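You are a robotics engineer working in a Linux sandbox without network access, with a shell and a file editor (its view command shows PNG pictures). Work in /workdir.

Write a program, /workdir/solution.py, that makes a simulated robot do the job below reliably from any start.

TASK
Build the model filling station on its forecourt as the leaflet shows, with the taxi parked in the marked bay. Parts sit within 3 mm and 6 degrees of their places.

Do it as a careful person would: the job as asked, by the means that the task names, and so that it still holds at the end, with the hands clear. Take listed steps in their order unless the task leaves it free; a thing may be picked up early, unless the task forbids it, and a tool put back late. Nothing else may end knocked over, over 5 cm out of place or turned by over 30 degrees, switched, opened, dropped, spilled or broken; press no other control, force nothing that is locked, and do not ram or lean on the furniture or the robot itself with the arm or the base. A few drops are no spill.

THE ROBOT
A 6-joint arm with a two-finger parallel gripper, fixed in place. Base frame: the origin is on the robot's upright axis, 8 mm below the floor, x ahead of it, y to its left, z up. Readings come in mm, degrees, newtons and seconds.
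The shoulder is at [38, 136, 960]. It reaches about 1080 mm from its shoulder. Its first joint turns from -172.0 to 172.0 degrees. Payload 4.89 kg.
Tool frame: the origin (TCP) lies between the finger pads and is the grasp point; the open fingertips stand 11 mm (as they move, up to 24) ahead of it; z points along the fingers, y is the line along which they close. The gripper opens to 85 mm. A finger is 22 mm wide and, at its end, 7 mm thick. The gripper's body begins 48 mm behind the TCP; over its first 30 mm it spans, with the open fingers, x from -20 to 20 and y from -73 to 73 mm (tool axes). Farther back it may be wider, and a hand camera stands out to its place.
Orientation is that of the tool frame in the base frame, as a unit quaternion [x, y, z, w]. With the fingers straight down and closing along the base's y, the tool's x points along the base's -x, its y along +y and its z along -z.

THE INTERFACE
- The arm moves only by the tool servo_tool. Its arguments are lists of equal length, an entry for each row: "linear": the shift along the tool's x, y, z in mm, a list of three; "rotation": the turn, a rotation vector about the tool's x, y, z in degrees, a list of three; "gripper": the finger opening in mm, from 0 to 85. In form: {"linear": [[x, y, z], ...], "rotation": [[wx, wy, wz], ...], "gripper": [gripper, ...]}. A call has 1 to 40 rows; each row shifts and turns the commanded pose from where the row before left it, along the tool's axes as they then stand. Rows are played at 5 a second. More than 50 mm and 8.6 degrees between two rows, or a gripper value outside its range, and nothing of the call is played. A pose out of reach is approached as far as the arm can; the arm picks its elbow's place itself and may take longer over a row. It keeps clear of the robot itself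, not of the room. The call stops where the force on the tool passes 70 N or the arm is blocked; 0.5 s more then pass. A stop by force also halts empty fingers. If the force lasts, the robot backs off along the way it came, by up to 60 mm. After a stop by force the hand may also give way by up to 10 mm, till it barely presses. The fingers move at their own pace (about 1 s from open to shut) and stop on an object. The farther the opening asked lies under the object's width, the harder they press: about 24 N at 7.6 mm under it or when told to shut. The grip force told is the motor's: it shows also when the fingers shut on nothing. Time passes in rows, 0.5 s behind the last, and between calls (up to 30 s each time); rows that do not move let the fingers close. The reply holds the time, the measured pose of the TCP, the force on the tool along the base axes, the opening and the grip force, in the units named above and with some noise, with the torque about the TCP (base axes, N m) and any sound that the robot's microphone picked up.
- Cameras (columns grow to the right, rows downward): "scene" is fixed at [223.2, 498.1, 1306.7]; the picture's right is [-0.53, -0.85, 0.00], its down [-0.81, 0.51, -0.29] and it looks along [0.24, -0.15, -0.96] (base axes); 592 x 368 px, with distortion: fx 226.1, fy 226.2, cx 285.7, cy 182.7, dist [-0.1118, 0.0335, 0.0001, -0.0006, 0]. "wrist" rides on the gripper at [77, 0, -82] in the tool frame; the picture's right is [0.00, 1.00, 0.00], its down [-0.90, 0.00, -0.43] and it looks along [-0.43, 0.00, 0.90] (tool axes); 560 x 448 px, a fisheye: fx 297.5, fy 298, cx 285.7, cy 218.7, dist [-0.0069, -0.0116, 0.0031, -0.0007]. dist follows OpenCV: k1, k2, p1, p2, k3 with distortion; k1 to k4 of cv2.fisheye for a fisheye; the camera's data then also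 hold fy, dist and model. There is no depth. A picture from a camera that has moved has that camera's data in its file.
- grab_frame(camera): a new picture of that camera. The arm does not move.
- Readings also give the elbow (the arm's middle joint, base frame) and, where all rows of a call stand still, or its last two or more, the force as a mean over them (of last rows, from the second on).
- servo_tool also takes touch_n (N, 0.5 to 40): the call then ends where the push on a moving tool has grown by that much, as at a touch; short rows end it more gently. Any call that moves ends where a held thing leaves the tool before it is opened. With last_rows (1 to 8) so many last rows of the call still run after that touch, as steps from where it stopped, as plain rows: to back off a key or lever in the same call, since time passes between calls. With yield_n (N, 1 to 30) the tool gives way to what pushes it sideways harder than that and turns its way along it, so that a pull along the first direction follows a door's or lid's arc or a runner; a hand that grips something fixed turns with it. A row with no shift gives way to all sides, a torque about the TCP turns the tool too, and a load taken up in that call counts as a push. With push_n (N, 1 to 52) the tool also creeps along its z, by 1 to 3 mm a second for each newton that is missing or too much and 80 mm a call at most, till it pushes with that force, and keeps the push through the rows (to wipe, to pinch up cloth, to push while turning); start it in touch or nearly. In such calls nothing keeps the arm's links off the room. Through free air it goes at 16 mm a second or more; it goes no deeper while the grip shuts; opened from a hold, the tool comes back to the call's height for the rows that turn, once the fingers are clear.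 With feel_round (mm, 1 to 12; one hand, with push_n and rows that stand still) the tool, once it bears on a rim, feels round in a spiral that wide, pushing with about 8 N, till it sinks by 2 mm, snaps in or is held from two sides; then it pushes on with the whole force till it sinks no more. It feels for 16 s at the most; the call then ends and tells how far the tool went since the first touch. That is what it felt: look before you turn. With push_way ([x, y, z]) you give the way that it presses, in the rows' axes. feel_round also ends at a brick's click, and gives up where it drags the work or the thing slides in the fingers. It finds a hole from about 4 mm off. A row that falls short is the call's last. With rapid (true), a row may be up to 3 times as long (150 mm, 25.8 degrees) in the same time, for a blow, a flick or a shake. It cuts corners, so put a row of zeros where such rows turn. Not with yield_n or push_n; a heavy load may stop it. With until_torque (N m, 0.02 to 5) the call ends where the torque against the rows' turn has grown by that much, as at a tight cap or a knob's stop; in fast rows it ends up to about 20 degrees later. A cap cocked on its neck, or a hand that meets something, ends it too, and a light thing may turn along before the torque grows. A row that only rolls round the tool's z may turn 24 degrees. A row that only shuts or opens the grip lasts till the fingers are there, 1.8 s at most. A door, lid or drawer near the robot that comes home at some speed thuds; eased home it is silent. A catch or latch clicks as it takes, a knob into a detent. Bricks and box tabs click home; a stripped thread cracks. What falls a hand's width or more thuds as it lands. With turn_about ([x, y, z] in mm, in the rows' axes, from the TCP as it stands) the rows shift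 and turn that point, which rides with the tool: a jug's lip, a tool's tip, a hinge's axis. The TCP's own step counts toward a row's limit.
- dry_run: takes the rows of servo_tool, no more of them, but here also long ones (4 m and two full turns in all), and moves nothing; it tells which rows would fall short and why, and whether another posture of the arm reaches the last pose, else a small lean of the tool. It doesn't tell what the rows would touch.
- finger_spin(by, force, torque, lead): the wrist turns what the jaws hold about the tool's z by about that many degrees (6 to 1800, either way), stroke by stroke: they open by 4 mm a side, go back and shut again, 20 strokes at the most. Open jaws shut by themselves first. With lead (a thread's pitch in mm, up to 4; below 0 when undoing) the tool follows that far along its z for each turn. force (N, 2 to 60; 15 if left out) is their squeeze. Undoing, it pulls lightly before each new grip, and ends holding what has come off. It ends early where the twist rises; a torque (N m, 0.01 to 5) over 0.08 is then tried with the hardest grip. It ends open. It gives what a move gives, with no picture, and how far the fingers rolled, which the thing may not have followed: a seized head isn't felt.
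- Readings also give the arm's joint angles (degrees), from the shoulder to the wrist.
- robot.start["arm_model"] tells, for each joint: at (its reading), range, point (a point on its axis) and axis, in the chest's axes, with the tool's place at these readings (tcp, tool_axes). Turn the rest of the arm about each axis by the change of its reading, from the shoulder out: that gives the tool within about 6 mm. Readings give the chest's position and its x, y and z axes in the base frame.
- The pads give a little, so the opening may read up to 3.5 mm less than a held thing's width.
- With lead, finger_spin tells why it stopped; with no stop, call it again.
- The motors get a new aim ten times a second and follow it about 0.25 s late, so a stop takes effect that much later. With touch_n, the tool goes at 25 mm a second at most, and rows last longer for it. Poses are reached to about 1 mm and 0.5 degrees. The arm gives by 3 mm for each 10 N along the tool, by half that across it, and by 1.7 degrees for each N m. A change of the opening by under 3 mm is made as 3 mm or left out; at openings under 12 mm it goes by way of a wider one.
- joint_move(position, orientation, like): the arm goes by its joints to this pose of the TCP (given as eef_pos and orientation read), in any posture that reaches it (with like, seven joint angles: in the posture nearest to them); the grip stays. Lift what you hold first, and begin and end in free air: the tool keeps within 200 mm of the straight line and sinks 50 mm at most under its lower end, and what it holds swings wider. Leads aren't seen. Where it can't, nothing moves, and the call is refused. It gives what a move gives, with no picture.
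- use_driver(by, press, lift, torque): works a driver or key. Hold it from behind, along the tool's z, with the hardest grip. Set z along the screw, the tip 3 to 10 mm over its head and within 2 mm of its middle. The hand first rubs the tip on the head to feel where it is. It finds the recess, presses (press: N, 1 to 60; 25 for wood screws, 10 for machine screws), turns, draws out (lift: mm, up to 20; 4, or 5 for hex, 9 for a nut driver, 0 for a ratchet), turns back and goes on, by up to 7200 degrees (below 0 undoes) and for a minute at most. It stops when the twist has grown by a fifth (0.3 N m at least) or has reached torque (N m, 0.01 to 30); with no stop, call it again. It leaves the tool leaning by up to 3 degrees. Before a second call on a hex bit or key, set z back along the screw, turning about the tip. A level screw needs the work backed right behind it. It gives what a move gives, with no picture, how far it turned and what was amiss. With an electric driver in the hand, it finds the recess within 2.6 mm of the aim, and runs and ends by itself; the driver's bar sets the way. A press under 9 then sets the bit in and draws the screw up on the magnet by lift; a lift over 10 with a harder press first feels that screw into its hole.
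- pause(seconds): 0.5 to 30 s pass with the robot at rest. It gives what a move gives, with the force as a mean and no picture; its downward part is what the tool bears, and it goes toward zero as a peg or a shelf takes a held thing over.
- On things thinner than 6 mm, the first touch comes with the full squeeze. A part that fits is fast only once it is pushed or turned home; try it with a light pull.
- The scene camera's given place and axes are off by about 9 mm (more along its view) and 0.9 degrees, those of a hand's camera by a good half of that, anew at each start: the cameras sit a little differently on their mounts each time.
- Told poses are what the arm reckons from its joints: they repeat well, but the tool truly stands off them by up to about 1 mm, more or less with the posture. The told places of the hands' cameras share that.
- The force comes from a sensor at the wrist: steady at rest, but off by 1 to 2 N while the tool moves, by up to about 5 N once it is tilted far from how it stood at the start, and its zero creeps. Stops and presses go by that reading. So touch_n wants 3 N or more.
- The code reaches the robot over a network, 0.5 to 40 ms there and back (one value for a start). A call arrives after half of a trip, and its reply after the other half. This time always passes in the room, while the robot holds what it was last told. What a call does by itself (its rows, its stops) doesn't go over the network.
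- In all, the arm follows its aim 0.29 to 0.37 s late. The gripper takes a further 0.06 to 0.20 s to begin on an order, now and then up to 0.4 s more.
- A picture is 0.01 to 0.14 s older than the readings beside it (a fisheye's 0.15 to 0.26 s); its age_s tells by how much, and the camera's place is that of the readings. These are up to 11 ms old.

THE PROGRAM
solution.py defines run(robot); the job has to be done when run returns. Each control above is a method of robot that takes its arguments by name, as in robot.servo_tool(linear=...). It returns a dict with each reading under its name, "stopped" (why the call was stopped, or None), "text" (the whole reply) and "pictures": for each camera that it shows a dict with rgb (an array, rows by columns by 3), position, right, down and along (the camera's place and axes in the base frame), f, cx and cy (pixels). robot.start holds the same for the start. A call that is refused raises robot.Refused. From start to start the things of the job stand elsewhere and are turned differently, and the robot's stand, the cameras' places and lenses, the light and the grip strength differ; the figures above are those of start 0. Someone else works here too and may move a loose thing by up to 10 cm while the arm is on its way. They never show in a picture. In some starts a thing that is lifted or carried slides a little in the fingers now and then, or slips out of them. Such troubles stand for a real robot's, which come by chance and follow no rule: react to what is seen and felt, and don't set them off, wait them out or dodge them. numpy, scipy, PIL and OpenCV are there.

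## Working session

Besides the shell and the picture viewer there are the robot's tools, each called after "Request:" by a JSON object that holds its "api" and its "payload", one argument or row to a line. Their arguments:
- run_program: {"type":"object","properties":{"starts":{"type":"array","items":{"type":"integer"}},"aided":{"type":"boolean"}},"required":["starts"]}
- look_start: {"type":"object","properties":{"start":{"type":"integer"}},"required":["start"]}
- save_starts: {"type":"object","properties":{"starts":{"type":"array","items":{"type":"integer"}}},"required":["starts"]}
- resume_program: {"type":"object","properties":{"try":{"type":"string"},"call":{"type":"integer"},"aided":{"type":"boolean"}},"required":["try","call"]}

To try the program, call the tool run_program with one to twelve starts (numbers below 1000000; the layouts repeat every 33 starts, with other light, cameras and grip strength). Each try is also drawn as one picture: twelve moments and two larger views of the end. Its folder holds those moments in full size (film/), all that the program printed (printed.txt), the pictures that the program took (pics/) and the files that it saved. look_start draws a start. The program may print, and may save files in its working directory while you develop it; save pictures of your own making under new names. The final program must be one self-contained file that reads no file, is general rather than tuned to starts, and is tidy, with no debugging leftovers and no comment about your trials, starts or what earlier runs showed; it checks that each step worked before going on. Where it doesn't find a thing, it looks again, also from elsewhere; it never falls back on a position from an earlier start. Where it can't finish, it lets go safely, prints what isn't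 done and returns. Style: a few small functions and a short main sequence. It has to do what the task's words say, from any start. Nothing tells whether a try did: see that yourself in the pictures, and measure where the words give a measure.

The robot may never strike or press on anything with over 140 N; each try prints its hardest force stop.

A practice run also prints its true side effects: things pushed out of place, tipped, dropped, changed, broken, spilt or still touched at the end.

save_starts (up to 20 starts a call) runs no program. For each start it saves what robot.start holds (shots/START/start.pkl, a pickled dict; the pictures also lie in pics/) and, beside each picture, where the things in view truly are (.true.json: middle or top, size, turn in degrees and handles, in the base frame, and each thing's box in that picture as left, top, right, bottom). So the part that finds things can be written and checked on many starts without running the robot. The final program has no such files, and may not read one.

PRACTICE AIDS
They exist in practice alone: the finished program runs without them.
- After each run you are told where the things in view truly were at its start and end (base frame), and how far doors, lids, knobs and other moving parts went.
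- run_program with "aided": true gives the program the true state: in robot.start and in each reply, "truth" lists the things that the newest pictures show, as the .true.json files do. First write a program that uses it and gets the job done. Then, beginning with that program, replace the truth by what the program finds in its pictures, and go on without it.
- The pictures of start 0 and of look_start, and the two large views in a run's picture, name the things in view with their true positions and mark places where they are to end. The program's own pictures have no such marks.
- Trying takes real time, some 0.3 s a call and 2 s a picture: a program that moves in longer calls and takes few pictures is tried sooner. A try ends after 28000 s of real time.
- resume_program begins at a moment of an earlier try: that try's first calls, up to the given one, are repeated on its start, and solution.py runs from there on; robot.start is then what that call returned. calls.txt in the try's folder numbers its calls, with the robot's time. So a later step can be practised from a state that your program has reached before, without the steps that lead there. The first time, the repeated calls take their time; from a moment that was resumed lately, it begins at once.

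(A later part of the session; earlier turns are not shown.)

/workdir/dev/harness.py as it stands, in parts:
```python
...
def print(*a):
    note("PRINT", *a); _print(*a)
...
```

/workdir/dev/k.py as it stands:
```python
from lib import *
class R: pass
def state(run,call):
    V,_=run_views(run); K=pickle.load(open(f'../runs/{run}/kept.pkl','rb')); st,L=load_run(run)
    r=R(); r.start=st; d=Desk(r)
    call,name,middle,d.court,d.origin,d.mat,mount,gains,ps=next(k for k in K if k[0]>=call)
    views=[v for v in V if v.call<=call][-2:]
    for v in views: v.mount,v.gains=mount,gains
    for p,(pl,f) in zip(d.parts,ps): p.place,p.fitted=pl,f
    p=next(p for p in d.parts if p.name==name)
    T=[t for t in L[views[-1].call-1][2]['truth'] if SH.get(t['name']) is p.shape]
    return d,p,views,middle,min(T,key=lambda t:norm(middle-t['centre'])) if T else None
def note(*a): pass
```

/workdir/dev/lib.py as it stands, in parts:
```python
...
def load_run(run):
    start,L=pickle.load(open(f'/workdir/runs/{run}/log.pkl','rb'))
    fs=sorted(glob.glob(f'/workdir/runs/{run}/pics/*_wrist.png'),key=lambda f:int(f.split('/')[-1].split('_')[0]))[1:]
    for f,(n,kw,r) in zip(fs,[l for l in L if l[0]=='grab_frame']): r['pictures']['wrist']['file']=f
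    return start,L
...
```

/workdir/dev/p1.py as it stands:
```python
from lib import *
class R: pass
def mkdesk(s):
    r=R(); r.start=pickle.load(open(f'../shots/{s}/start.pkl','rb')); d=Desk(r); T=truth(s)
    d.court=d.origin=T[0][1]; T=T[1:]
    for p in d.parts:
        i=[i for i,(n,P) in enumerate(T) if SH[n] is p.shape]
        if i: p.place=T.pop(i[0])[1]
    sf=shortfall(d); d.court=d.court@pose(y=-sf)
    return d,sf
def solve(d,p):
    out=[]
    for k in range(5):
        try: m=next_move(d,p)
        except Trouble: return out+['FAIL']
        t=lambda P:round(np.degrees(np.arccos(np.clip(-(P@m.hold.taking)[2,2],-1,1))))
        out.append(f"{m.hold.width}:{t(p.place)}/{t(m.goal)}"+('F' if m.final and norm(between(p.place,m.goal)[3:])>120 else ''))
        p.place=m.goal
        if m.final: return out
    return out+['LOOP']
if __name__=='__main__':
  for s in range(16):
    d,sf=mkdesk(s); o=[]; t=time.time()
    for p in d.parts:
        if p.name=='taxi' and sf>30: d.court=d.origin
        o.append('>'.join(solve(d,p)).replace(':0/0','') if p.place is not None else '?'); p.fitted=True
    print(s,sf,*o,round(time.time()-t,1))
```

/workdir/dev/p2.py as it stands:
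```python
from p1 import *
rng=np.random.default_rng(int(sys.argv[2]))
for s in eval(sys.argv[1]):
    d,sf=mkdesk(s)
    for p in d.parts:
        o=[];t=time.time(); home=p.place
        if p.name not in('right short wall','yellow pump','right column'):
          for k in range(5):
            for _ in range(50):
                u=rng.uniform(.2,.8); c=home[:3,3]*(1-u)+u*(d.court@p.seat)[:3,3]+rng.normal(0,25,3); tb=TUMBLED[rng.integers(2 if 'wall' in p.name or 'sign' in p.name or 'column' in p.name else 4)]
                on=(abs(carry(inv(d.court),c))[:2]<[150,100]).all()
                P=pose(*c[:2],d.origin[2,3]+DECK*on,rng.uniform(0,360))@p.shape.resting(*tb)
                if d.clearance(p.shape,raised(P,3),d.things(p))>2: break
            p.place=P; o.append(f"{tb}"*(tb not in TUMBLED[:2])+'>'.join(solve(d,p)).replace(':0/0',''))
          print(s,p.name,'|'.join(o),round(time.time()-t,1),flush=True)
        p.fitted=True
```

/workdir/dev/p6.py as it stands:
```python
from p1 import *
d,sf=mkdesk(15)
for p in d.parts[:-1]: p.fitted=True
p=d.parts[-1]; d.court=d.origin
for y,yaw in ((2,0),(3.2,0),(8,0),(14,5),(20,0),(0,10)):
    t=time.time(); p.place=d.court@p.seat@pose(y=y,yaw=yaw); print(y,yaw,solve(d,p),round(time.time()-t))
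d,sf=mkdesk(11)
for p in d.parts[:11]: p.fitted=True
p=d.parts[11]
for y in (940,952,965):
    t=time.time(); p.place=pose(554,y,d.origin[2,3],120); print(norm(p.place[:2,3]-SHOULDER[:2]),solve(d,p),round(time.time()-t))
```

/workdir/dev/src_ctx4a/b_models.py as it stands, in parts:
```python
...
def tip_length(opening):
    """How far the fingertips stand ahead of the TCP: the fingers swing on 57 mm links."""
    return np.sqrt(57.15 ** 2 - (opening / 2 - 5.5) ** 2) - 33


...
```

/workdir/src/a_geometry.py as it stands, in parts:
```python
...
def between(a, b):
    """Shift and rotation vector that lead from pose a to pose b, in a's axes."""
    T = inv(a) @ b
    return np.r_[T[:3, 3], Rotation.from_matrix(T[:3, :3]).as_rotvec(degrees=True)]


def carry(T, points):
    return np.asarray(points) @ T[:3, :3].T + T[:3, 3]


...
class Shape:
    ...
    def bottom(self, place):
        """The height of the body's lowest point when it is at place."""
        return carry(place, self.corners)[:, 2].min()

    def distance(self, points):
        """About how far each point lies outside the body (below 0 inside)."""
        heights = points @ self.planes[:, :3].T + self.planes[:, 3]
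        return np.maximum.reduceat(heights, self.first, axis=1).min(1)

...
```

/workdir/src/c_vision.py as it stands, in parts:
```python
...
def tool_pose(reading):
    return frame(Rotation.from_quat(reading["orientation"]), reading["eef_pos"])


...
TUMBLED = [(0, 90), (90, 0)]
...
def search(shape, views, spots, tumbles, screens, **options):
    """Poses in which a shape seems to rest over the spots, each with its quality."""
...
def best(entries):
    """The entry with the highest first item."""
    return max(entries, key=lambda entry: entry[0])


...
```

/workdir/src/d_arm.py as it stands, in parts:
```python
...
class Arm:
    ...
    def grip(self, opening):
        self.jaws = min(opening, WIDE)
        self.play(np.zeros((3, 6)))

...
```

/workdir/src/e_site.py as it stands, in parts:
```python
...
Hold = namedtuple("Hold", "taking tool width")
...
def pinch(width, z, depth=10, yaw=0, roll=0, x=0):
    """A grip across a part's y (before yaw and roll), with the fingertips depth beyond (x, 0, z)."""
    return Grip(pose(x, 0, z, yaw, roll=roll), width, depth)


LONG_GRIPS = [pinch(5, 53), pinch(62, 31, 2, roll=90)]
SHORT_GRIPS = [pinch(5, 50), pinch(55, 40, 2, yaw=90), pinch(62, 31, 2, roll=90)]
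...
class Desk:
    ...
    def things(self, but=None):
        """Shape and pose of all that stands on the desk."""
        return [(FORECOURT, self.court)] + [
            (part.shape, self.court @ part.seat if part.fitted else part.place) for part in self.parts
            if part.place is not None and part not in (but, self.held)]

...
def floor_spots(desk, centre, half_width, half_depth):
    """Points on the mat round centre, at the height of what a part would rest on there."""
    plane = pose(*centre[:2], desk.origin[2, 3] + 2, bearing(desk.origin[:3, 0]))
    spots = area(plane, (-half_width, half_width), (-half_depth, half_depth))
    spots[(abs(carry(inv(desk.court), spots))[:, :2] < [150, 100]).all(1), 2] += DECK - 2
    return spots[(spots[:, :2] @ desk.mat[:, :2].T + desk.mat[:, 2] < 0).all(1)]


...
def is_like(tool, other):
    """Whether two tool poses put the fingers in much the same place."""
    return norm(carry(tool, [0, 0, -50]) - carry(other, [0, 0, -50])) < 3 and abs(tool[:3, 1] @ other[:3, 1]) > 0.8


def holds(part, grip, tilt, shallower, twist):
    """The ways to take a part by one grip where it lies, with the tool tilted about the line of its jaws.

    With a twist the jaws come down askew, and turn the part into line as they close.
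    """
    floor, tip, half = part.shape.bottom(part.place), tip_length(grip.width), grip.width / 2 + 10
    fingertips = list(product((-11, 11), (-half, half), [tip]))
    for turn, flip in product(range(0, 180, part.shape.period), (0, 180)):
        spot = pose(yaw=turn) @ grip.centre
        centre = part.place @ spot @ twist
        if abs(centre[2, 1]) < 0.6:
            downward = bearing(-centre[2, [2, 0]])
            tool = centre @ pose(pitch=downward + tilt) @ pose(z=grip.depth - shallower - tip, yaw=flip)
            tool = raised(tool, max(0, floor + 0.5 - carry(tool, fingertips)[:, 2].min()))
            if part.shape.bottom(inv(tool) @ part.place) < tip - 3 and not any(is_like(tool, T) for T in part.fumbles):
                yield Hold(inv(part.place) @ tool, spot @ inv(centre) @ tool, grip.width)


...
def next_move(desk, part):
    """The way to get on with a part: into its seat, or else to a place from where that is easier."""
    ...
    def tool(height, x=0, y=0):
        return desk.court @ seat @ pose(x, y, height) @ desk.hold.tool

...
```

View /workdir/dev/m.png

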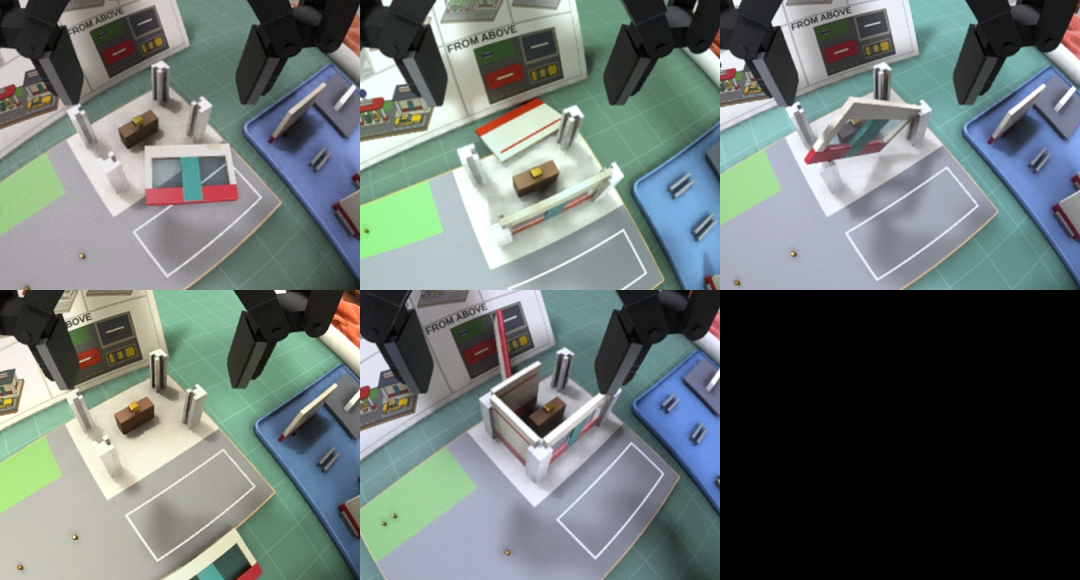

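```bash
cd /workdir/dev && cat > r1.py <<'EOF'
from lib import *
run,a,b,name=sys.argv[1],int(sys.argv[2]),int(sys.argv[3]),sys.argv[4]
st,L=load_run(run); F=[t for t in st['truth'] if t['name']=='model forecourt'][0]; z0=F['foot_top_z'][0]
for i,(n,kw,r) in enumerate(L[a-1:b],a):
    if n=='grab_frame': print(i,'pic',[(t['centre'],t['yaw'],t['tilt']) for t in r['truth'] if t['name'] in(name,'model forecourt')])
    elif n=='servo_tool':
        T=tool_pose(r); o=r['opening']; tips=carry(T,list(product((-11,11),(-o/2,o/2),[tip_length(o)])))
        if tips[:,2].min()-z0<100: print(i,len(kw['linear']),'open',o,'tips',tips.mean(0)[:2].round(),'low',round(tips[:,2].min()-z0,1),r['contact_force'],(r['stopped'] or '')[:70],r.get('sound') or '')
EOF
python3 r1.py 016_start170 128 172 "window wall"; python3 r1.py 016_start165 113 137 "window wall"
```

```text
128 pic [([615.0, 544.0, 784.0], -47.0, 0), ([554.0, 426.0, 760.0], -47.0, 73)]
129 23 open 76.5 tips [559. 409.] low 27.4 [-0.6, -1.4, 0.8]  
131 pic [([615.0, 544.0, 784.0], -47.0, 0), ([554.0, 426.0, 760.0], -47.0, 73)]
132 4 open 76.5 tips [559. 410.] low 27.9 [-1.4, -0.4, 0.7]  
133 12 open 76.5 tips [554. 424.] low 4.8 [-1.5, 0.1, 0.7]  
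134 3 open 0.0 tips [554. 428.] low 13.3 [-1.8, -1.0, 2.5] stopped in row 1: the held thing left the tool; the commanded pose is  
135 3 open 68.5 tips [555. 424.] low 9.0 [-1.6, -0.7, 0.9]  
136 6 open 68.5 tips [563. 391.] low 57.6 [-1.4, 0.2, 0.6]  
139 pic [([615.0, 544.0, 784.0], -47.0, 0), ([545.0, 420.0, 752.0], -48.0, 90)]
142 pic [([615.0, 544.0, 784.0], -47.0, 0), ([545.0, 420.0, 752.0], -48.0, 90)]
143 21 open 76.5 tips [552. 406.] low 30.0 [-0.8, -0.7, 0.5]  
145 pic [([615.0, 544.0, 784.0], -47.0, 0), ([545.0, 420.0, 752.0], -48.0, 90)]
146 4 open 76.5 tips [552. 406.] low 29.7 [-1.5, -0.5, 0.6]  
147 4 open 76.5 tips [551. 405.] low 29.9 [-1.2, -0.7, 0.5]  
148 12 open 76.5 tips [546. 419.] low 5.4 [-1.2, -0.3, 0.8]  
149 3 open 0.0 tips [543. 423.] low 5.4 [-0.9, -1.8, 4.7]  
150 3 open 68.0 tips [545. 420.] low 4.3 [-1.2, 0.1, 3.1]  
151 7 open 68.0 tips [556. 390.] low 54.7 [-0.9, 0.0, 1.0]  
154 pic [([629.0, 562.0, 784.0], -44.0, 0), ([544.0, 415.0, 752.0], -48.0, 90)]
157 pic [([629.0, 562.0, 784.0], -44.0, 0), ([544.0, 415.0, 752.0], -48.0, 90)]
158 22 open 76.0 tips [549. 400.] low 29.8 [-1.3, -0.3, 0.9]  
160 pic [([629.0, 562.0, 784.0], -44.0, 0), ([544.0, 415.0, 752.0], -48.0, 90)]
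161 4 open 76.0 tips [549. 400.] low 30.0 [-1.0, 0.0, 1.0]  
162 4 open 76.0 tips [549. 400.] low 30.5 [-1.3, -1.7, 0.8]  
163 4 open 76.0 tips [549. 400.] low 30.0 [-1.3, -0.5, 1.0]  
164 12 open 76.0 tips [545. 414.] low 5.3 [-1.1, -0.4, 1.3]  
165 3 open 0.0 tips [542. 419.] low 5.0 [-1.2, -0.6, 1.5]  
166 3 open 68.0 tips [544. 415.] low 4.2 [-1.3, -0.4, 1.1]  
167 6 open 68.5 tips [556. 386.] low 54.9 [-1.1, -0.6, 0.9]  
170 pic [([629.0, 562.0, 784.0], -44.0, 0), ([565.0, 438.0, 752.0], -44.0, 90)]
113 pic [([590.0, 554.0, 778.0], -43.0, 0), ([648.0, 480.0, 762.0], -77.0, 90)]
114 10 open 76.8 tips [638. 496.] low 42.9 [-0.2, -0.3, 0.0]  
116 pic [([590.0, 554.0, 778.0], -43.0, 0), ([648.0, 480.0, 762.0], -77.0, 90)]
117 4 open 76.8 tips [638. 496.] low 43.2 [-0.5, -0.2, 0.4]  
118 11 open 76.8 tips [645. 484.] low 20.5 [-0.3, 0.3, 0.2]  
119 3 open 0.0 tips [647. 480.] low 21.1 [-0.9, -0.6, 1.1] stopped in row 2: the held thing left the tool; the commanded pose is  
120 3 open 68.8 tips [645. 483.] low 20.4 [-0.4, 0.2, -0.1]  
121 7 open 68.8 tips [628. 510.] low 71.2 [-0.4, -0.1, -0.4]  
124 pic [([607.0, 556.0, 778.0], -38.0, 0), ([676.0, 485.0, 762.0], -79.0, 90)]
127 pic [([607.0, 556.0, 778.0], -38.0, 0), ([676.0, 485.0, 762.0], -79.0, 90)]
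128 24 open 80.0 tips [685. 468.] low 54.9 [6.2, -2.3, 18.0]  
130 pic [([607.0, 556.0, 778.0], -38.0, 0), ([676.0, 485.0, 762.0], -79.0, 90)]
131 4 open 76.8 tips [680. 468.] low 45.1 [0.3, -2.2, 0.7]  
132 4 open 76.5 tips [679. 469.] low 44.6 [-0.8, -1.2, 0.9]  
133 4 open 76.5 tips [679. 470.] low 45.6 [-0.6, -0.4, 0.4]  
134 4 open 76.5 tips [679. 470.] low 45.8 [-1.3, -0.3, 0.2]  
135 4 open 76.5 tips [679. 469.] low 45.3 [-0.9, -0.1, 0.4]  
136 13 open 76.0 tips [679. 471.] low 41.3 [-2.3, -1.5, -0.3] stopped in row 4: the force on the tool changed by as much as was aske 
137 1 open 76.5 tips [679. 469.] low 46.9 [-1.3, 0.0, 0.1]  
```

```bash
cd /workdir/dev && python3 - <<'EOF'
from k import *
for run,cs in (('016_start170',(148,149)),('016_start165',(118,119)),('016_start174',(129,130,144,145))):
    st,L=load_run(run)
    for c in cs: T=tool_pose(L[c-1][2]); print(run,c,T[2,:3],T[:3,3],L[c-1][2]['opening'],L[c-1][2]['text'][:0])
d,p,views,middle,t=state('016_start170',142)
p.place=best(search(p.shape,views,floor_spots(d,middle,40,40),TUMBLED,d.things(p)))[1]
m=next_move(d,p); print((p.place@m.hold.taking)[2],between(m.hold.taking,m.hold.tool))
print(L[129][2]['text'][:600])
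EOF
```

```text
016_start170 148 [ 0.49  0.21 -0.85] [548.3 411.9 779.4] 76.5 
016_start170 149 [ 0.49  0.21 -0.84] [548.2 411.6 780. ] 0.0 
016_start165 118 [ 0.49 -0.2  -0.85] [641.2 490.1 788.4] 76.8 
016_start165 119 [ 0.49 -0.21 -0.85] [640.1 490.6 789.7] 0.0 
016_start174 129 [-0.5  -0.   -0.87] [747.1 386.2 785.5] 76.3 
016_start174 130 [-0.5  -0.   -0.87] [748.7 387.3 795.7] 25.7 
016_start174 144 [-0.5  -0.   -0.86] [737.7 376.4 785.8] 76.1 
016_start174 145 [-0.5  -0.   -0.87] [737.8 376.6 786.3] 61.9 
[  0.49   0.21  -0.85 779.38] [-0.59  5.61  1.02 10.39 -0.    6.  ]
t: 247.9
eef_pos: [748.7, 387.3, 795.7]
orientation: [0.461, 0.849, -0.124, 0.227]
contact_force: [0.4, 0.3, 2.9]
mean force: [-0.5, -0.12, 6.27]
torque: [0.01, -0.08, 0.02]
opening: 25.7
finger_force: 1.6
joint angles: [28.4, 54.7, 0.0, 66.9, 124.1, 119.9, 84.7]
elbow: [362.0, 171.2, 1205.9]
joints allow a turn about the tool's z of: [90.0, -260.0]
chest position: [-0.0, 0.1, 960.0]
chest axes: [[1.0, 0.0, 0.0001], [0.0, 1.0, 0.0001], [-0.0001, -0.0001, 1.0]]
stopped in row 2: the held thing left the tool; the commanded pose is now the measured one
```

```bash
cd /workdir && python3 - <<'EOF'
def rep(a,b):
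    global s
    assert s.count(a)==1,(s.count(a),a)
    s=s.replace(a,b)
s=open('src/e_site.py').read()
rep('''            if part.shape.bottom(inv(tool) @ part.place) < tip - 3 and not any(is_like(tool, T) for T in part.fumbles):
                yield Hold(inv(part.place) @ tool, spot @ inv(centre) @ tool, grip.width)
''','''            hold = Hold(inv(part.place) @ tool, spot @ inv(centre) @ tool, grip.width)
            if part.shape.bottom(inv(hold.tool)) < tip - 3 and not any(is_like(tool, T) for T in part.fumbles):
                yield hold
''')
rep('LONG_GRIPS = [pinch(5, 53), pinch(62, 31, 2, roll=90)]','LONG_GRIPS = [pinch(5, 53)] + [pinch(62, 31, 2, roll=90, x=x) for x in (0, 28, -28)]')
open('src/e_site.py','w').write(s)
EOF
cd dev; cat > q5.py <<'EOF'
from k import *
for run,call in (('016_start165',113),('016_start170',128),('016_start170',142),('016_start174',124),('016_start166',180),('015_start133',112)):
    d,p,views,middle,t=state(run,call); sc=d.things(p); c=np.array(t['centre']); t0=time.time()
    m,p.place=best(search(p.shape,views,floor_spots(d,c,30,30),TUMBLED,sc))
    print(run,p.name,carry(inv(d.court),c).round(),t['tilt'],round(m,2),end=' ')
    try: m=next_move(d,p); print('plan',m.final,m.hold.width,m.hold.tool[:3,3],(p.place@m.hold.taking)[2,:3],between(m.hold.taking,m.hold.tool)[3:],round(time.time()-t0))
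    except Trouble as e: print(e,round(time.time()-t0))
EOF
python3 q5.py; python3 p6.py
```

```text
016_start165 window wall [ 93. -14.  19.] 90 0.45 plan False 62 [-36.07  19.2   31.  ] [-0.5   0.   -0.87] [0. 0. 0.] 4
016_start170 window wall [  44. -125.   11.] 73 0.4 plan False 62 [-8.11 21.55 33.4 ] [ 0.48  0.3  -0.83] [0. 0. 0.] 4
016_start170 window wall [  42. -136.    3.] 90 0.52 plan False 62 [-8.07 27.27 33.83] [ 0.49  0.21 -0.85] [10.39  0.    6.  ] 7
016_start174 window wall [ 95. -13.  18.] 90 0.41 plan False 62 [-36.07  19.2   31.  ] [-0.5   0.   -0.87] [ 0. -0.  0.] 4
016_start166 long wall [ 95. 119.  12.] 74 0.3 there is no way to take it 10
015_start133 window wall [ 71. -22.  19.] 90 0.52 plan False 62 [ 8.07 19.2  31.  ] [ 0.5  -0.   -0.87] [ 0.  0. -0.] 4
2 0 ['38:12/12', '38:0/0'] 1
3.2 0 ['38:12/12', '38:0/0'] 1
8 0 ['38:12/12', '38:0/0'] 1
14 5 ['FAIL'] 3
20 0 ['FAIL'] 3
0 10 ['38:12/12', '38:0/0'] 1
1061.9020670476161 ['60:45/45', '8:0/0'] 1
1072.539043578368 ['60:51/51', '8:0/0'] 1
1084.094553071825 ['FAIL'] 1
```

```bash
cd /workdir && python3 - <<'EOF'
def rep(a,b):
    global s
    assert s.count(a)==1,(s.count(a),a)
    s=s.replace(a,b)
s=open('src/e_site.py').read()
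rep('''    floor, tip, half = part.shape.bottom(part.place), tip_length(grip.width), grip.width / 2 + 10
    fingertips = list(product((-11, 11), (-half, half), [tip]))
''','''    floor, tip, half = part.shape.bottom(part.place), tip_length(grip.width), grip.width / 2
    fingertips = list(product((-11, 11), (-half - 10, half + 10), [tip]))
    between_pads = list(product((-9, -4, 0, 4, 9), (2 - half, half - 2), (tip - 2, tip - 8)))
''')
rep('''            if part.shape.bottom(inv(hold.tool)) < tip - 3 and not any(is_like(tool, T) for T in part.fumbles):
''','''            caught = part.shape.distance(carry(hold.tool, between_pads)).min() < 0
            if caught and not any(is_like(tool, fumble) for fumble in part.fumbles):
''')
open('src/e_site.py','w').write(s)
EOF
cd dev; python3 q5.py; python3 p6.py;  timeout 500 python3 p3.py "[(0,-10)]" | tail -16 | grep @
```

```text
016_start165 window wall [ 93. -14.  19.] 90 0.45 plan False 62 [-36.07  19.2   31.  ] [-0.5   0.   -0.87] [0. 0. 0.] 4
016_start170 window wall [  44. -125.   11.] 73 0.4 plan False 62 [-12.11  20.89  31.  ] [ 0.5   0.1  -0.86] [-10.38  -0.    -6.02] 4
016_start170 window wall [  42. -136.    3.] 90 0.52 there is no way to take it 8
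016_start174 window wall [ 95. -13.  18.] 90 0.41 plan False 62 [-36.07  19.2   31.  ] [-0.5   0.   -0.87] [ 0. -0.  0.] 3
016_start166 long wall [ 95. 119.  12.] 74 0.3 there is no way to take it 8
015_start133 window wall [ 71. -22.  19.] 90 0.52 plan False 62 [ 8.07 19.2  31.  ] [ 0.5  -0.   -0.87] [ 0.  0. -0.] 4
2 0 ['38:12/12', '38:0/0'] 1
3.2 0 ['38:12/12', '38:0/0'] 1
8 0 ['38:12/12', '38:0/0'] 1
14 5 ['FAIL'] 4
20 0 ['FAIL'] 3
0 10 ['38:12/12', '38:0/0'] 1
1061.9020670476161 ['60:45/45', '8:0/0'] 1
1072.539043578368 ['60:51/51', '8:0/0'] 1
1084.094553071825 ['FAIL'] 1
(11, 0, -10) 90 canopy@1043 60:45/45>8
(12, 0, -10) 70 pole sign@1037 8:45/45>8
(13, 0, -10) 35 canopy@1024 60:45/45>8
(15, 0, -10) 75 pole sign@1027 34:45/45>8
```

```bash
cd /workdir/dev && sed -i "s/tb=TUMBLED\[rng.integers(2 if 'wall' in p.name or 'sign' in p.name or 'column' in p.name else 4)\]/tb=TUMBLED[rng.integers(1 if 'wall' in p.name or 'sign' in p.name or 'column' in p.name else 2)]/; s/TUMBLED\[:2\]/TUMBLED[:1]/; s/if p.name not in(/if p.tumbles!=UPRIGHT and p.name not in(/" p2.py && (timeout 500 python3 p2.py "[0]" 1 > /tmp/a.txt & timeout 500 python3 p2.py "[11]" 2 > /tmp/b.txt; wait); cat /tmp/a.txt /tmp/b.txt
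```

```text
0 shop counter 30:19/19>40:30/60>14|(90, 0)14:15/15>14:30/60>14|40>40:30/60>14|(90, 0)14>14:30/60>14|FAIL 24.2
0 window wall 62:30/60>5:30/60F|62:30/60>5:30/60|62:30/60>5:30/60F|62:30/60>5:30/60|62:30/60>5:30/60 26.0
0 long wall 62:30/60>5:30/60|62:30/60>5:30/60F|62:30/60>5:30/60|62:30/60>5:30/60|62:30/60>5:30/60 19.5
0 left short wall 55:30/60>5|55:30/60>5|55:30/60>5|55:30/60>5|55:30/60>5 5.1
0 green pump 20:30/60|20:30/60|(90, 0)14:30/60|20:30/60|20:30/60F 1.7
0 left column 11:45/49>11|11:45/49>11|11:24/24>11:45/49>11|11:45/49>11|11:24/24>11:45/49>11 104.2
0 pole sign 34:15/15>34:45/49>8|34:45/49>8|8:37/37>34:45/49>8|34:15/15>34:45/49>8|34:15/15>34>34:45/49>8 19.8
11 shop counter 40:30/60>14|(90, 0)14>14:30/60>14|(90, 0)FAIL|30>40:30/60>14|40:15/15>40:30/60>14 16.5
11 window wall 62:30/30>62:30/60>5:30/60|62:15/15>62:30/60>5:30/60|62:30/60>5:30/60|62:30/30>62:30/60>5:30/60|62:30/60>5:30/60 59.3
11 long wall 62:30/60>5:30/60F|62:30/60>5:30/60F|62:15/15>62:30/60>5:30/60F|62>62:30/60>5:30/60|62:30/60>5:30/60F 36.1
11 left short wall 55:30/60>5|55:30/60>5|55:30/60>5|55:30/60>5|55>55>55:30/60>5 10.3
11 green pump 20:30/60F|20:30/60F|(90, 0)14:30/60F|(90, 0)14:30/60F|20:30/60F 1.9
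11 left column 11:45/49>11|11:6/6>11:46/49>11|11:6/6>11:45/49>11|11:45/49>11|11:45/49>11 81.6
11 pole sign 34:45/50>8|34:30/30>34:45/49>8|34:15/15>34:45/49>8|34:15/15>34:15/15>34:45/49>8|34>34:45/49>8 4.6
```

```bash
cd /workdir && cat build.sh && ./build.sh && wc -l src/*.py solution.py && cat src/a_geometry.py src/b_models.py
```

```text
#!/bin/bash
cd /workdir
if [ "$1" = final ]; then cat src/*.py | grep -v '#D$' > solution.py; else cat src/*.py dev/harness.py $1 > solution.py; fi
python3 -c "exec(open('solution.py').read())" && wc -l solution.py
1269 solution.py
   201 src/a_geometry.py
   101 src/b_models.py
   290 src/c_vision.py
    90 src/d_arm.py
   546 src/e_site.py
  1269 solution.py
  2497 total
"""Builds the model filling station and parks the taxi in its bay.

Every part is modelled as a few coloured convex solids. The hand camera is calibrated on the
forecourt, parts are found by colour and measured by their edges, and each one is aimed by a
picture that shows both the held part and its place.
"""
from collections import namedtuple
from contextlib import suppress
from functools import lru_cache
from itertools import product

import cv2
import numpy as np
from numpy.linalg import inv, norm
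from scipy.ndimage import distance_transform_edt, rotate
from scipy.spatial import ConvexHull
from scipy.spatial.transform import Rotation


# ---------------------------------------------------------------- poses (mm, degrees, 4 x 4)

def frame(rotation, position):
    T = np.eye(4)
    T[:3, :3], T[:3, 3] = rotation.as_matrix(), position
    return T


def pose(x=0, y=0, z=0, yaw=0, pitch=0, roll=0):
    return frame(Rotation.from_euler("ZYX", [yaw, pitch, roll], degrees=True), [x, y, z])


def motion(step):
    """The pose for a shift (first three numbers) and a rotation vector (last three)."""
    return frame(Rotation.from_rotvec(step[3:6], degrees=True), step[:3])


def between(a, b):
    """Shift and rotation vector that lead from pose a to pose b, in a's axes."""
    T = inv(a) @ b
    return np.r_[T[:3, 3], Rotation.from_matrix(T[:3, :3]).as_rotvec(degrees=True)]


def carry(T, points):
    return np.asarray(points) @ T[:3, :3].T + T[:3, 3]


def raised(T, height):
    return pose(z=height) @ T


def bearing(vector):
    return np.degrees(np.arctan2(vector[1], vector[0]))


def unit(vectors):
    return vectors / (norm(vectors, axis=-1, keepdims=True) + 1e-9)


def thinned(items, most):
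    return items[np.linspace(0, len(items) - 1, min(most, len(items))).astype(int)]


# ---------------------------------------------------------------- shapes

# A typical RGB value, then the ranges of redness, yellowness and brightness (log ratios).
PALETTE = {
    "white": ((225, 225, 220), (-0.05, 0.08), (-0.07, 0.14), (4.7, 6.0)),
    "cream": ((205, 200, 180), (-0.03, 0.10), (-0.03, 0.22), (4.5, 6.0)),
    "label": ((170, 170, 170), (-0.15, 0.08), (-0.12, 0.25), (4.3, 6.0)),
    "grey": ((175, 175, 175), (-0.04, 0.04), (-0.06, 0.06), (4.6, 5.6)),
    "slate": ((105, 108, 118), (-0.06, 0.02), (-0.13, 0.02), (4.2, 5.15)),
    "black": ((35, 35, 40), (-0.30, 0.40), (-0.40, 0.30), (0.0, 4.5)),
    "red": ((190, 55, 60), (0.16, 2.00), (0.00, 0.80), (3.7, 5.5)),
    "yellow": ((225, 210, 100), (-0.03, 0.20), (0.25, 2.00), (4.6, 6.0)),
    "brass": ((150, 125, 55), (0.02, 0.38), (0.15, 1.50), (4.0, 5.5)),
    "brown": ((115, 80, 55), (0.10, 0.42), (0.05, 0.60), (3.7, 5.15)),
    "green": ((35, 105, 70), (-1.00, -0.20), (-0.28, 0.15), (3.7, 4.75)),
    "lawn": ((170, 220, 140), (-0.35, -0.08), (0.17, 0.45), (4.8, 6.0)),
    "teal": ((40, 125, 135), (-1.20, -0.27), (-0.70, -0.10), (3.8, 5.1)),
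    "navy": ((45, 65, 135), (-0.50, -0.10), (-1.20, -0.42), (3.8, 5.0)),
    "glass": ((110, 135, 150), (-0.25, 0.02), (-0.30, 0.10), (4.2, 5.3)),
    "ground": ((110, 155, 130), (-0.60, -0.14), (-0.70, 0.15), (4.3, 5.5)),
    "wood": ((190, 165, 110), (0.00, 0.20), (0.15, 0.60), (4.0, 5.5)),
}
COLOURS = list(PALETTE)
RGB = np.array([entry[0] for entry in PALETTE.values()], float)
MAT = (110, 155, 130)
BACKDROP, BEVELLED = -1, COLOURS.index("wood")


def block(colour, length, width, bottom, top, x=0, y=0, rounding=0):
    """An upright prism with rounded corners, as (colour, corner points)."""
    arc = np.radians(np.linspace(0, 90, 1 if not rounding else 4 if rounding < 4 else 6))
    quarter = np.c_[length / 2 + rounding * (np.cos(arc) - 1), width / 2 + rounding * (np.sin(arc) - 1)]
    return colour, np.array([[x + sx * u, y + sy * v, z] for u, v in quarter
                             for sx, sy, z in product((-1, 1), (-1, 1), (bottom, top))])


def rod(colour, diameter, bottom, top, x=0, y=0):
    return block(colour, diameter, diameter, bottom, top, x, y, diameter / 2)


def wrap(*solids):
    """One convex solid round several."""
    return solids[0][0], np.vstack([corners for _, corners in solids])


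def peg(diameter, bottom, top, x, y=0, colour="brass"):
    return wrap(rod(colour, diameter, bottom, top - 1.5, x, y), rod(colour, diameter - 2.5, bottom, top, x, y))


def hull_edges(hull, spacing):
    """Points along the true edges of a convex hull, each with its edge's direction."""
    found = []
    for i, k in product(range(len(hull.simplices)), range(3)):
        j = hull.neighbors[i, k]
        if j > i and hull.equations[i, :3] @ hull.equations[j, :3] < 0.9999:
            a, b = hull.points[np.delete(hull.simplices[i], k)]
            count = max(1, round(norm(b - a) / spacing))
            found += [np.r_[a + (b - a) * (n + 0.5) / count, unit(b - a)] for n in range(count)]
    return found


class Shape:
    """A body made of coloured convex solids, which looks the same after a turn by period degrees."""

    def __init__(self, solids, spacing=3, period=180):
        self.period = period
        hulls = [ConvexHull(np.unique(corners.round(6), axis=0)) for _, corners in solids]
        planes = [np.unique(hull.equations.round(4), axis=0) for hull in hulls]
        counts = [len(p) for p in planes]
        self.planes = np.vstack(planes)
        self.first = np.cumsum([0] + counts[:-1])
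        self.owner = np.repeat(np.arange(len(solids)), counts)
        self.colours = np.array([COLOURS.index(colour) for colour, _ in solids])
        self.corners = np.vstack([hull.points for hull in hulls])
        edges = np.array([edge for hull in hulls for edge in hull_edges(hull, spacing)])
        edges = edges[self.distance(edges[:, :3]) > -0.05]
        self.points, self.tangents = edges[:, :3], edges[:, 3:]
        self.middle = (self.corners.min(0) + self.corners.max(0)) / 2
        self.radius = norm(self.corners - self.middle, axis=1).max()

    def bottom(self, place):
        """The height of the body's lowest point when it is at place."""
        return carry(place, self.corners)[:, 2].min()

    def distance(self, points):
        """About how far each point lies outside the body (below 0 inside)."""
        heights = points @ self.planes[:, :3].T + self.planes[:, 3]
        return np.maximum.reduceat(heights, self.first, axis=1).min(1)

    def cast(self, eye, points):
        """Follows sight lines through points: mm from each point to the hit, its colour and normal."""
        slope = unit(points - eye) @ self.planes[:, :3].T + 1e-12
        depth = -(self.planes[:, :3] @ eye + self.planes[:, 3]) / slope
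        entering = np.where(slope < 0, depth, 0)
        near = np.maximum.reduceat(entering, self.first, axis=1)
        far = np.minimum.reduceat(np.where(slope > 0, depth, 1e6), self.first, axis=1)
        near[near >= far] = 1e6
        solid, hit = near.argmin(1), near.min(1)
        plane = (entering * (self.owner == solid[:, None])).argmax(1)
        return (hit - norm(points - eye, axis=1), np.where(hit < 1e6, self.colours[solid], BACKDROP),
                self.planes[plane, :3])

    def outline(self, eye, most=700):
        """The edges that show from eye: points, directions across them, colours on both sides."""
        some = thinned(np.arange(len(self.points)), most)
        some = some[self.cast(eye, self.points[some])[0] > -0.3]
        points = self.points[some]
        across = unit(np.cross(self.tangents[some], points - eye))
        (d1, c1, n1), (d2, c2, n2) = (self.cast(eye, points + side * across) for side in (-0.04, 0.04))
        shows = (c1 != c2) | (c1 != BACKDROP) & ((abs(d1 - d2) > 4) | ((n1 * n2).sum(1) < 0.6))
        return points[shows], across[shows], c1[shows], c2[shows]

    def stencil(self, eye, most=110):
        """Points over the body and in a ring round it, each with a colour and the weight of seeing it."""
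        sight = unit(self.middle - eye)
        sides = np.linalg.svd(self.corners - self.middle - np.outer((self.corners - self.middle) @ sight, sight),
                              full_matrices=False)[2][:2]
        spans = abs((self.corners - self.middle) @ sides.T).max(0) * 1.15 + 5
        pitch = np.sqrt(spans.prod() / 120)
        u, v = np.meshgrid(*(np.arange(-span, span, pitch) for span in spans))
        points = self.middle + np.c_[u.ravel(), v.ravel()] @ sides
        depth, colours, _ = self.cast(eye, points)
        on = colours != BACKDROP
        gap, nearest = distance_transform_edt(~on.reshape(u.shape), return_indices=True)
        nearest = np.ravel_multi_index(nearest, u.shape).ravel()
        points, colours = points + unit(points - eye) * depth[nearest, None], colours[nearest]
        inner, ring = thinned(np.flatnonzero(on), most), thinned(np.flatnonzero((gap > 1) & (gap < 2.1)), most // 2)
        weights = np.bincount(colours[inner])[colours[inner]] ** -0.4
        chosen = np.r_[inner, ring]
        return points[chosen], colours[chosen], np.r_[weights / weights.sum(), np.full(len(ring), -0.6 / len(ring))]

    def resting(self, pitch, roll):
        """The body's pose on z = 0, middle over the origin. After a quarter turn it settles on a side."""
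        turn = pose(pitch=pitch, roll=roll) @ pose(*-self.middle)
        if pitch % 90 or roll % 90:
            return raised(turn, -self.bottom(turn))
        faces = ConvexHull(carry(turn, self.corners)).equations
        face = faces[(faces[:, 2] / faces[:, 3]).argmax()]
        return frame(Rotation.align_vectors([[0, 0, -1]], [face[:3]])[0], [0, 0, -face[3]]) @ turn


DECK = 16
SHOP_X, SHOP_Y = 78, 48
ISLAND_X, ISLAND_Y = -72, -22
BAY_X, BAY_Y = 75, -54


def post_solids(sx, sy):
    """A corner post of the shop with its two slots."""
    return [block("white", length, width, DECK, 70, SHOP_X + sx * x, SHOP_Y + sy * y)
            for length, width, x, y in ((10, 10, 50, 33), (4, 4, 43, 36), (4, 4, 53, 26), (4, 4, 43, 26))]


def forecourt_solids():
    def paint(colour, length, width, x, y):
        return block(colour, length, width, DECK - 0.3, DECK + 0.01, x, y)

    solids = [wrap(block("wood", 300, 200, 1, DECK - 1), block("wood", 298.6, 198.6, 0, DECK)),
              block("grey", 298.6, 198.6, DECK - 0.3, DECK + 0.005),
              paint("lawn", 129.4, 57.4, -84.6, 70.6), paint("white", 141.4, 105.4, 78.6, 46.6)]
    solids += [paint("yellow", 14.5, 3.2, -128 + 26 * n, -85) for n in range(5)]
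    for s in (-1, 1):
        solids += [paint("white", 121, 2.4, BAY_X, BAY_Y + 25.4 * s), paint("white", 2.4, 48.4, BAY_X + 59.3 * s, BAY_Y),
                   peg(5, DECK, DECK + 6, ISLAND_X + 35 * s, ISLAND_Y), peg(4, DECK, DECK + 6, SHOP_X + 12 * s, 52),
                   peg(4, DECK, DECK + 6, -110 + 7 * s, 68)]
        solids += post_solids(s, -1) + post_solids(s, 1)
    return solids


def wall_solids(length):
    return [block("red", length, 5, 0, 16), block("cream", length, 5, 16, 62),
            block("red", length - 10, 5.02, 50, 53)]


def window_wall_solids():
    return [block("red", 89, 5, 0, 16), block("cream", 89, 5, 48, 62), block("teal", 18, 5.02, 0.1, 48),
            block("cream", 6.5, 5, 16, 48, -41.25), block("cream", 6.5, 5, 16, 48, 41.25)]


def island_solids():
    solids = [block("white", 128, 30, 0, 9, rounding=14)]
    for s in (-1, 1):
        solids += [rod("black", 5.8, 8, 9.01, 35 * s), peg(5, 9, 16, 51 * s), peg(4, 9, 15, 22 * s), peg(4, 9, 15, 12 * s)]
    return solids


def pump_solids(colour):
    return [wrap(block(colour, 19.4, 13.4, 7, 35, rounding=1.5), block(colour, 17, 11, 7, 37, rounding=1.5)),
            block("black", 19.4, 13.4, 0, 7, rounding=1.5), block("label", 14, 13.9, 21, 33),
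            wrap(rod("white", 12, 42, 47), rod("white", 8, 39.4, 49.4))]


def sign_solids():
    colour, disc = rod("navy", 33.6, -3.9, 3.9)
    return [(colour, carry(pose(z=76.6, roll=90), disc)), block("white", 28, 20, 0, 7, rounding=3), rod("white", 7.6, 7, 61),
            rod("black", 4.8, 6, 7.01, -7), rod("black", 4.8, 6, 7.01, 7)]


def taxi_solids():
    return [wrap(block("yellow", 101, 38, 5.5, 16.5, -1, rounding=3), block("yellow", 94, 34, 5.5, 20.5, -2, rounding=3)),
            wrap(block("glass", 50, 32, 19, 20.5, -9.5), block("glass", 22, 29, 19, 30.8, -8)),
            block("yellow", 23, 30.5, 30.8, 31.8, -8), block("white", 6, 12, 31.8, 35, -8),
            block("black", 10, 36, 0, 5.5, -31), block("black", 10, 36, 0, 5.5, 31)]


FORECOURT = Shape(forecourt_solids(), spacing=6, period=360)
COUNTER = Shape([block("brown", 40, 14, 0, 24), block("brass", 9, 7.5, 24, 30)], spacing=2)
LONG_WALL, SHORT_WALL = Shape(wall_solids(89), spacing=2), Shape(wall_solids(55), spacing=2)
WINDOW_WALL = Shape(window_wall_solids(), spacing=2)
ROOF = Shape([block("slate", 120, 86, 6, 10), block("slate", 90, 56, 0, 6), block("white", 72, 8, 10, 30)])
ISLAND = Shape(island_solids())
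GREEN_PUMP, YELLOW_PUMP = Shape(pump_solids("green"), spacing=2), Shape(pump_solids("yellow"), spacing=2)
COLUMN = Shape([wrap(rod("red", 19.6, 0, 9), rod("red", 12, 0, 12)), rod("white", 11.4, 12, 74),
                peg(5, 74, 80, 0, colour="white")], period=15)
CANOPY = Shape([block("red", 136, 60, 0, 8, rounding=14), block("white", 60, 8, 8, 26),
                rod("black", 5.8, 7, 8.01, -51), rod("black", 5.8, 7, 8.01, 51)])
SIGN, TAXI = Shape(sign_solids()), Shape(taxi_solids(), period=360)


def tip_length(opening):
    """How far the fingertips stand ahead of the TCP: the fingers swing on 57 mm links."""
    return np.sqrt(57.15 ** 2 - (opening / 2 - 5.5) ** 2) - 33


@lru_cache(maxsize=None)
def hand_shape(opening, margin=0, with_wrist=True):
    """The gripper in the tool frame, grown by a margin."""
    gap, tip = opening / 2, tip_length(opening)

    def slab(half_x, inner, outer, z, side):
        return block("black", 2 * (half_x + margin), outer - inner + 2 * margin, z - 0.1, z + margin, 0, side * (inner + outer) / 2)

    solids = [block("black", 72 + 2 * margin, 80, -100, -61 + margin)]
    for s in (-1, 1):
        solids += [wrap(slab(11, gap, gap + 7, tip, s), slab(11, gap, gap + 13, tip - 16, s), slab(11, gap, gap + 15, tip - 38, s)),
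                   wrap(slab(14, gap + 2, gap + 20, tip - 38, s), slab(19, gap / 2, gap + 32, tip - 47, s),
                        slab(20, min(gap, 12), 68, -80, s))]
    if with_wrist:
        solids += [rod("black", 90, -290, -100), block("black", 60, 40, -115, -68, 65)]
    return Shape(solids, spacing=8)
```

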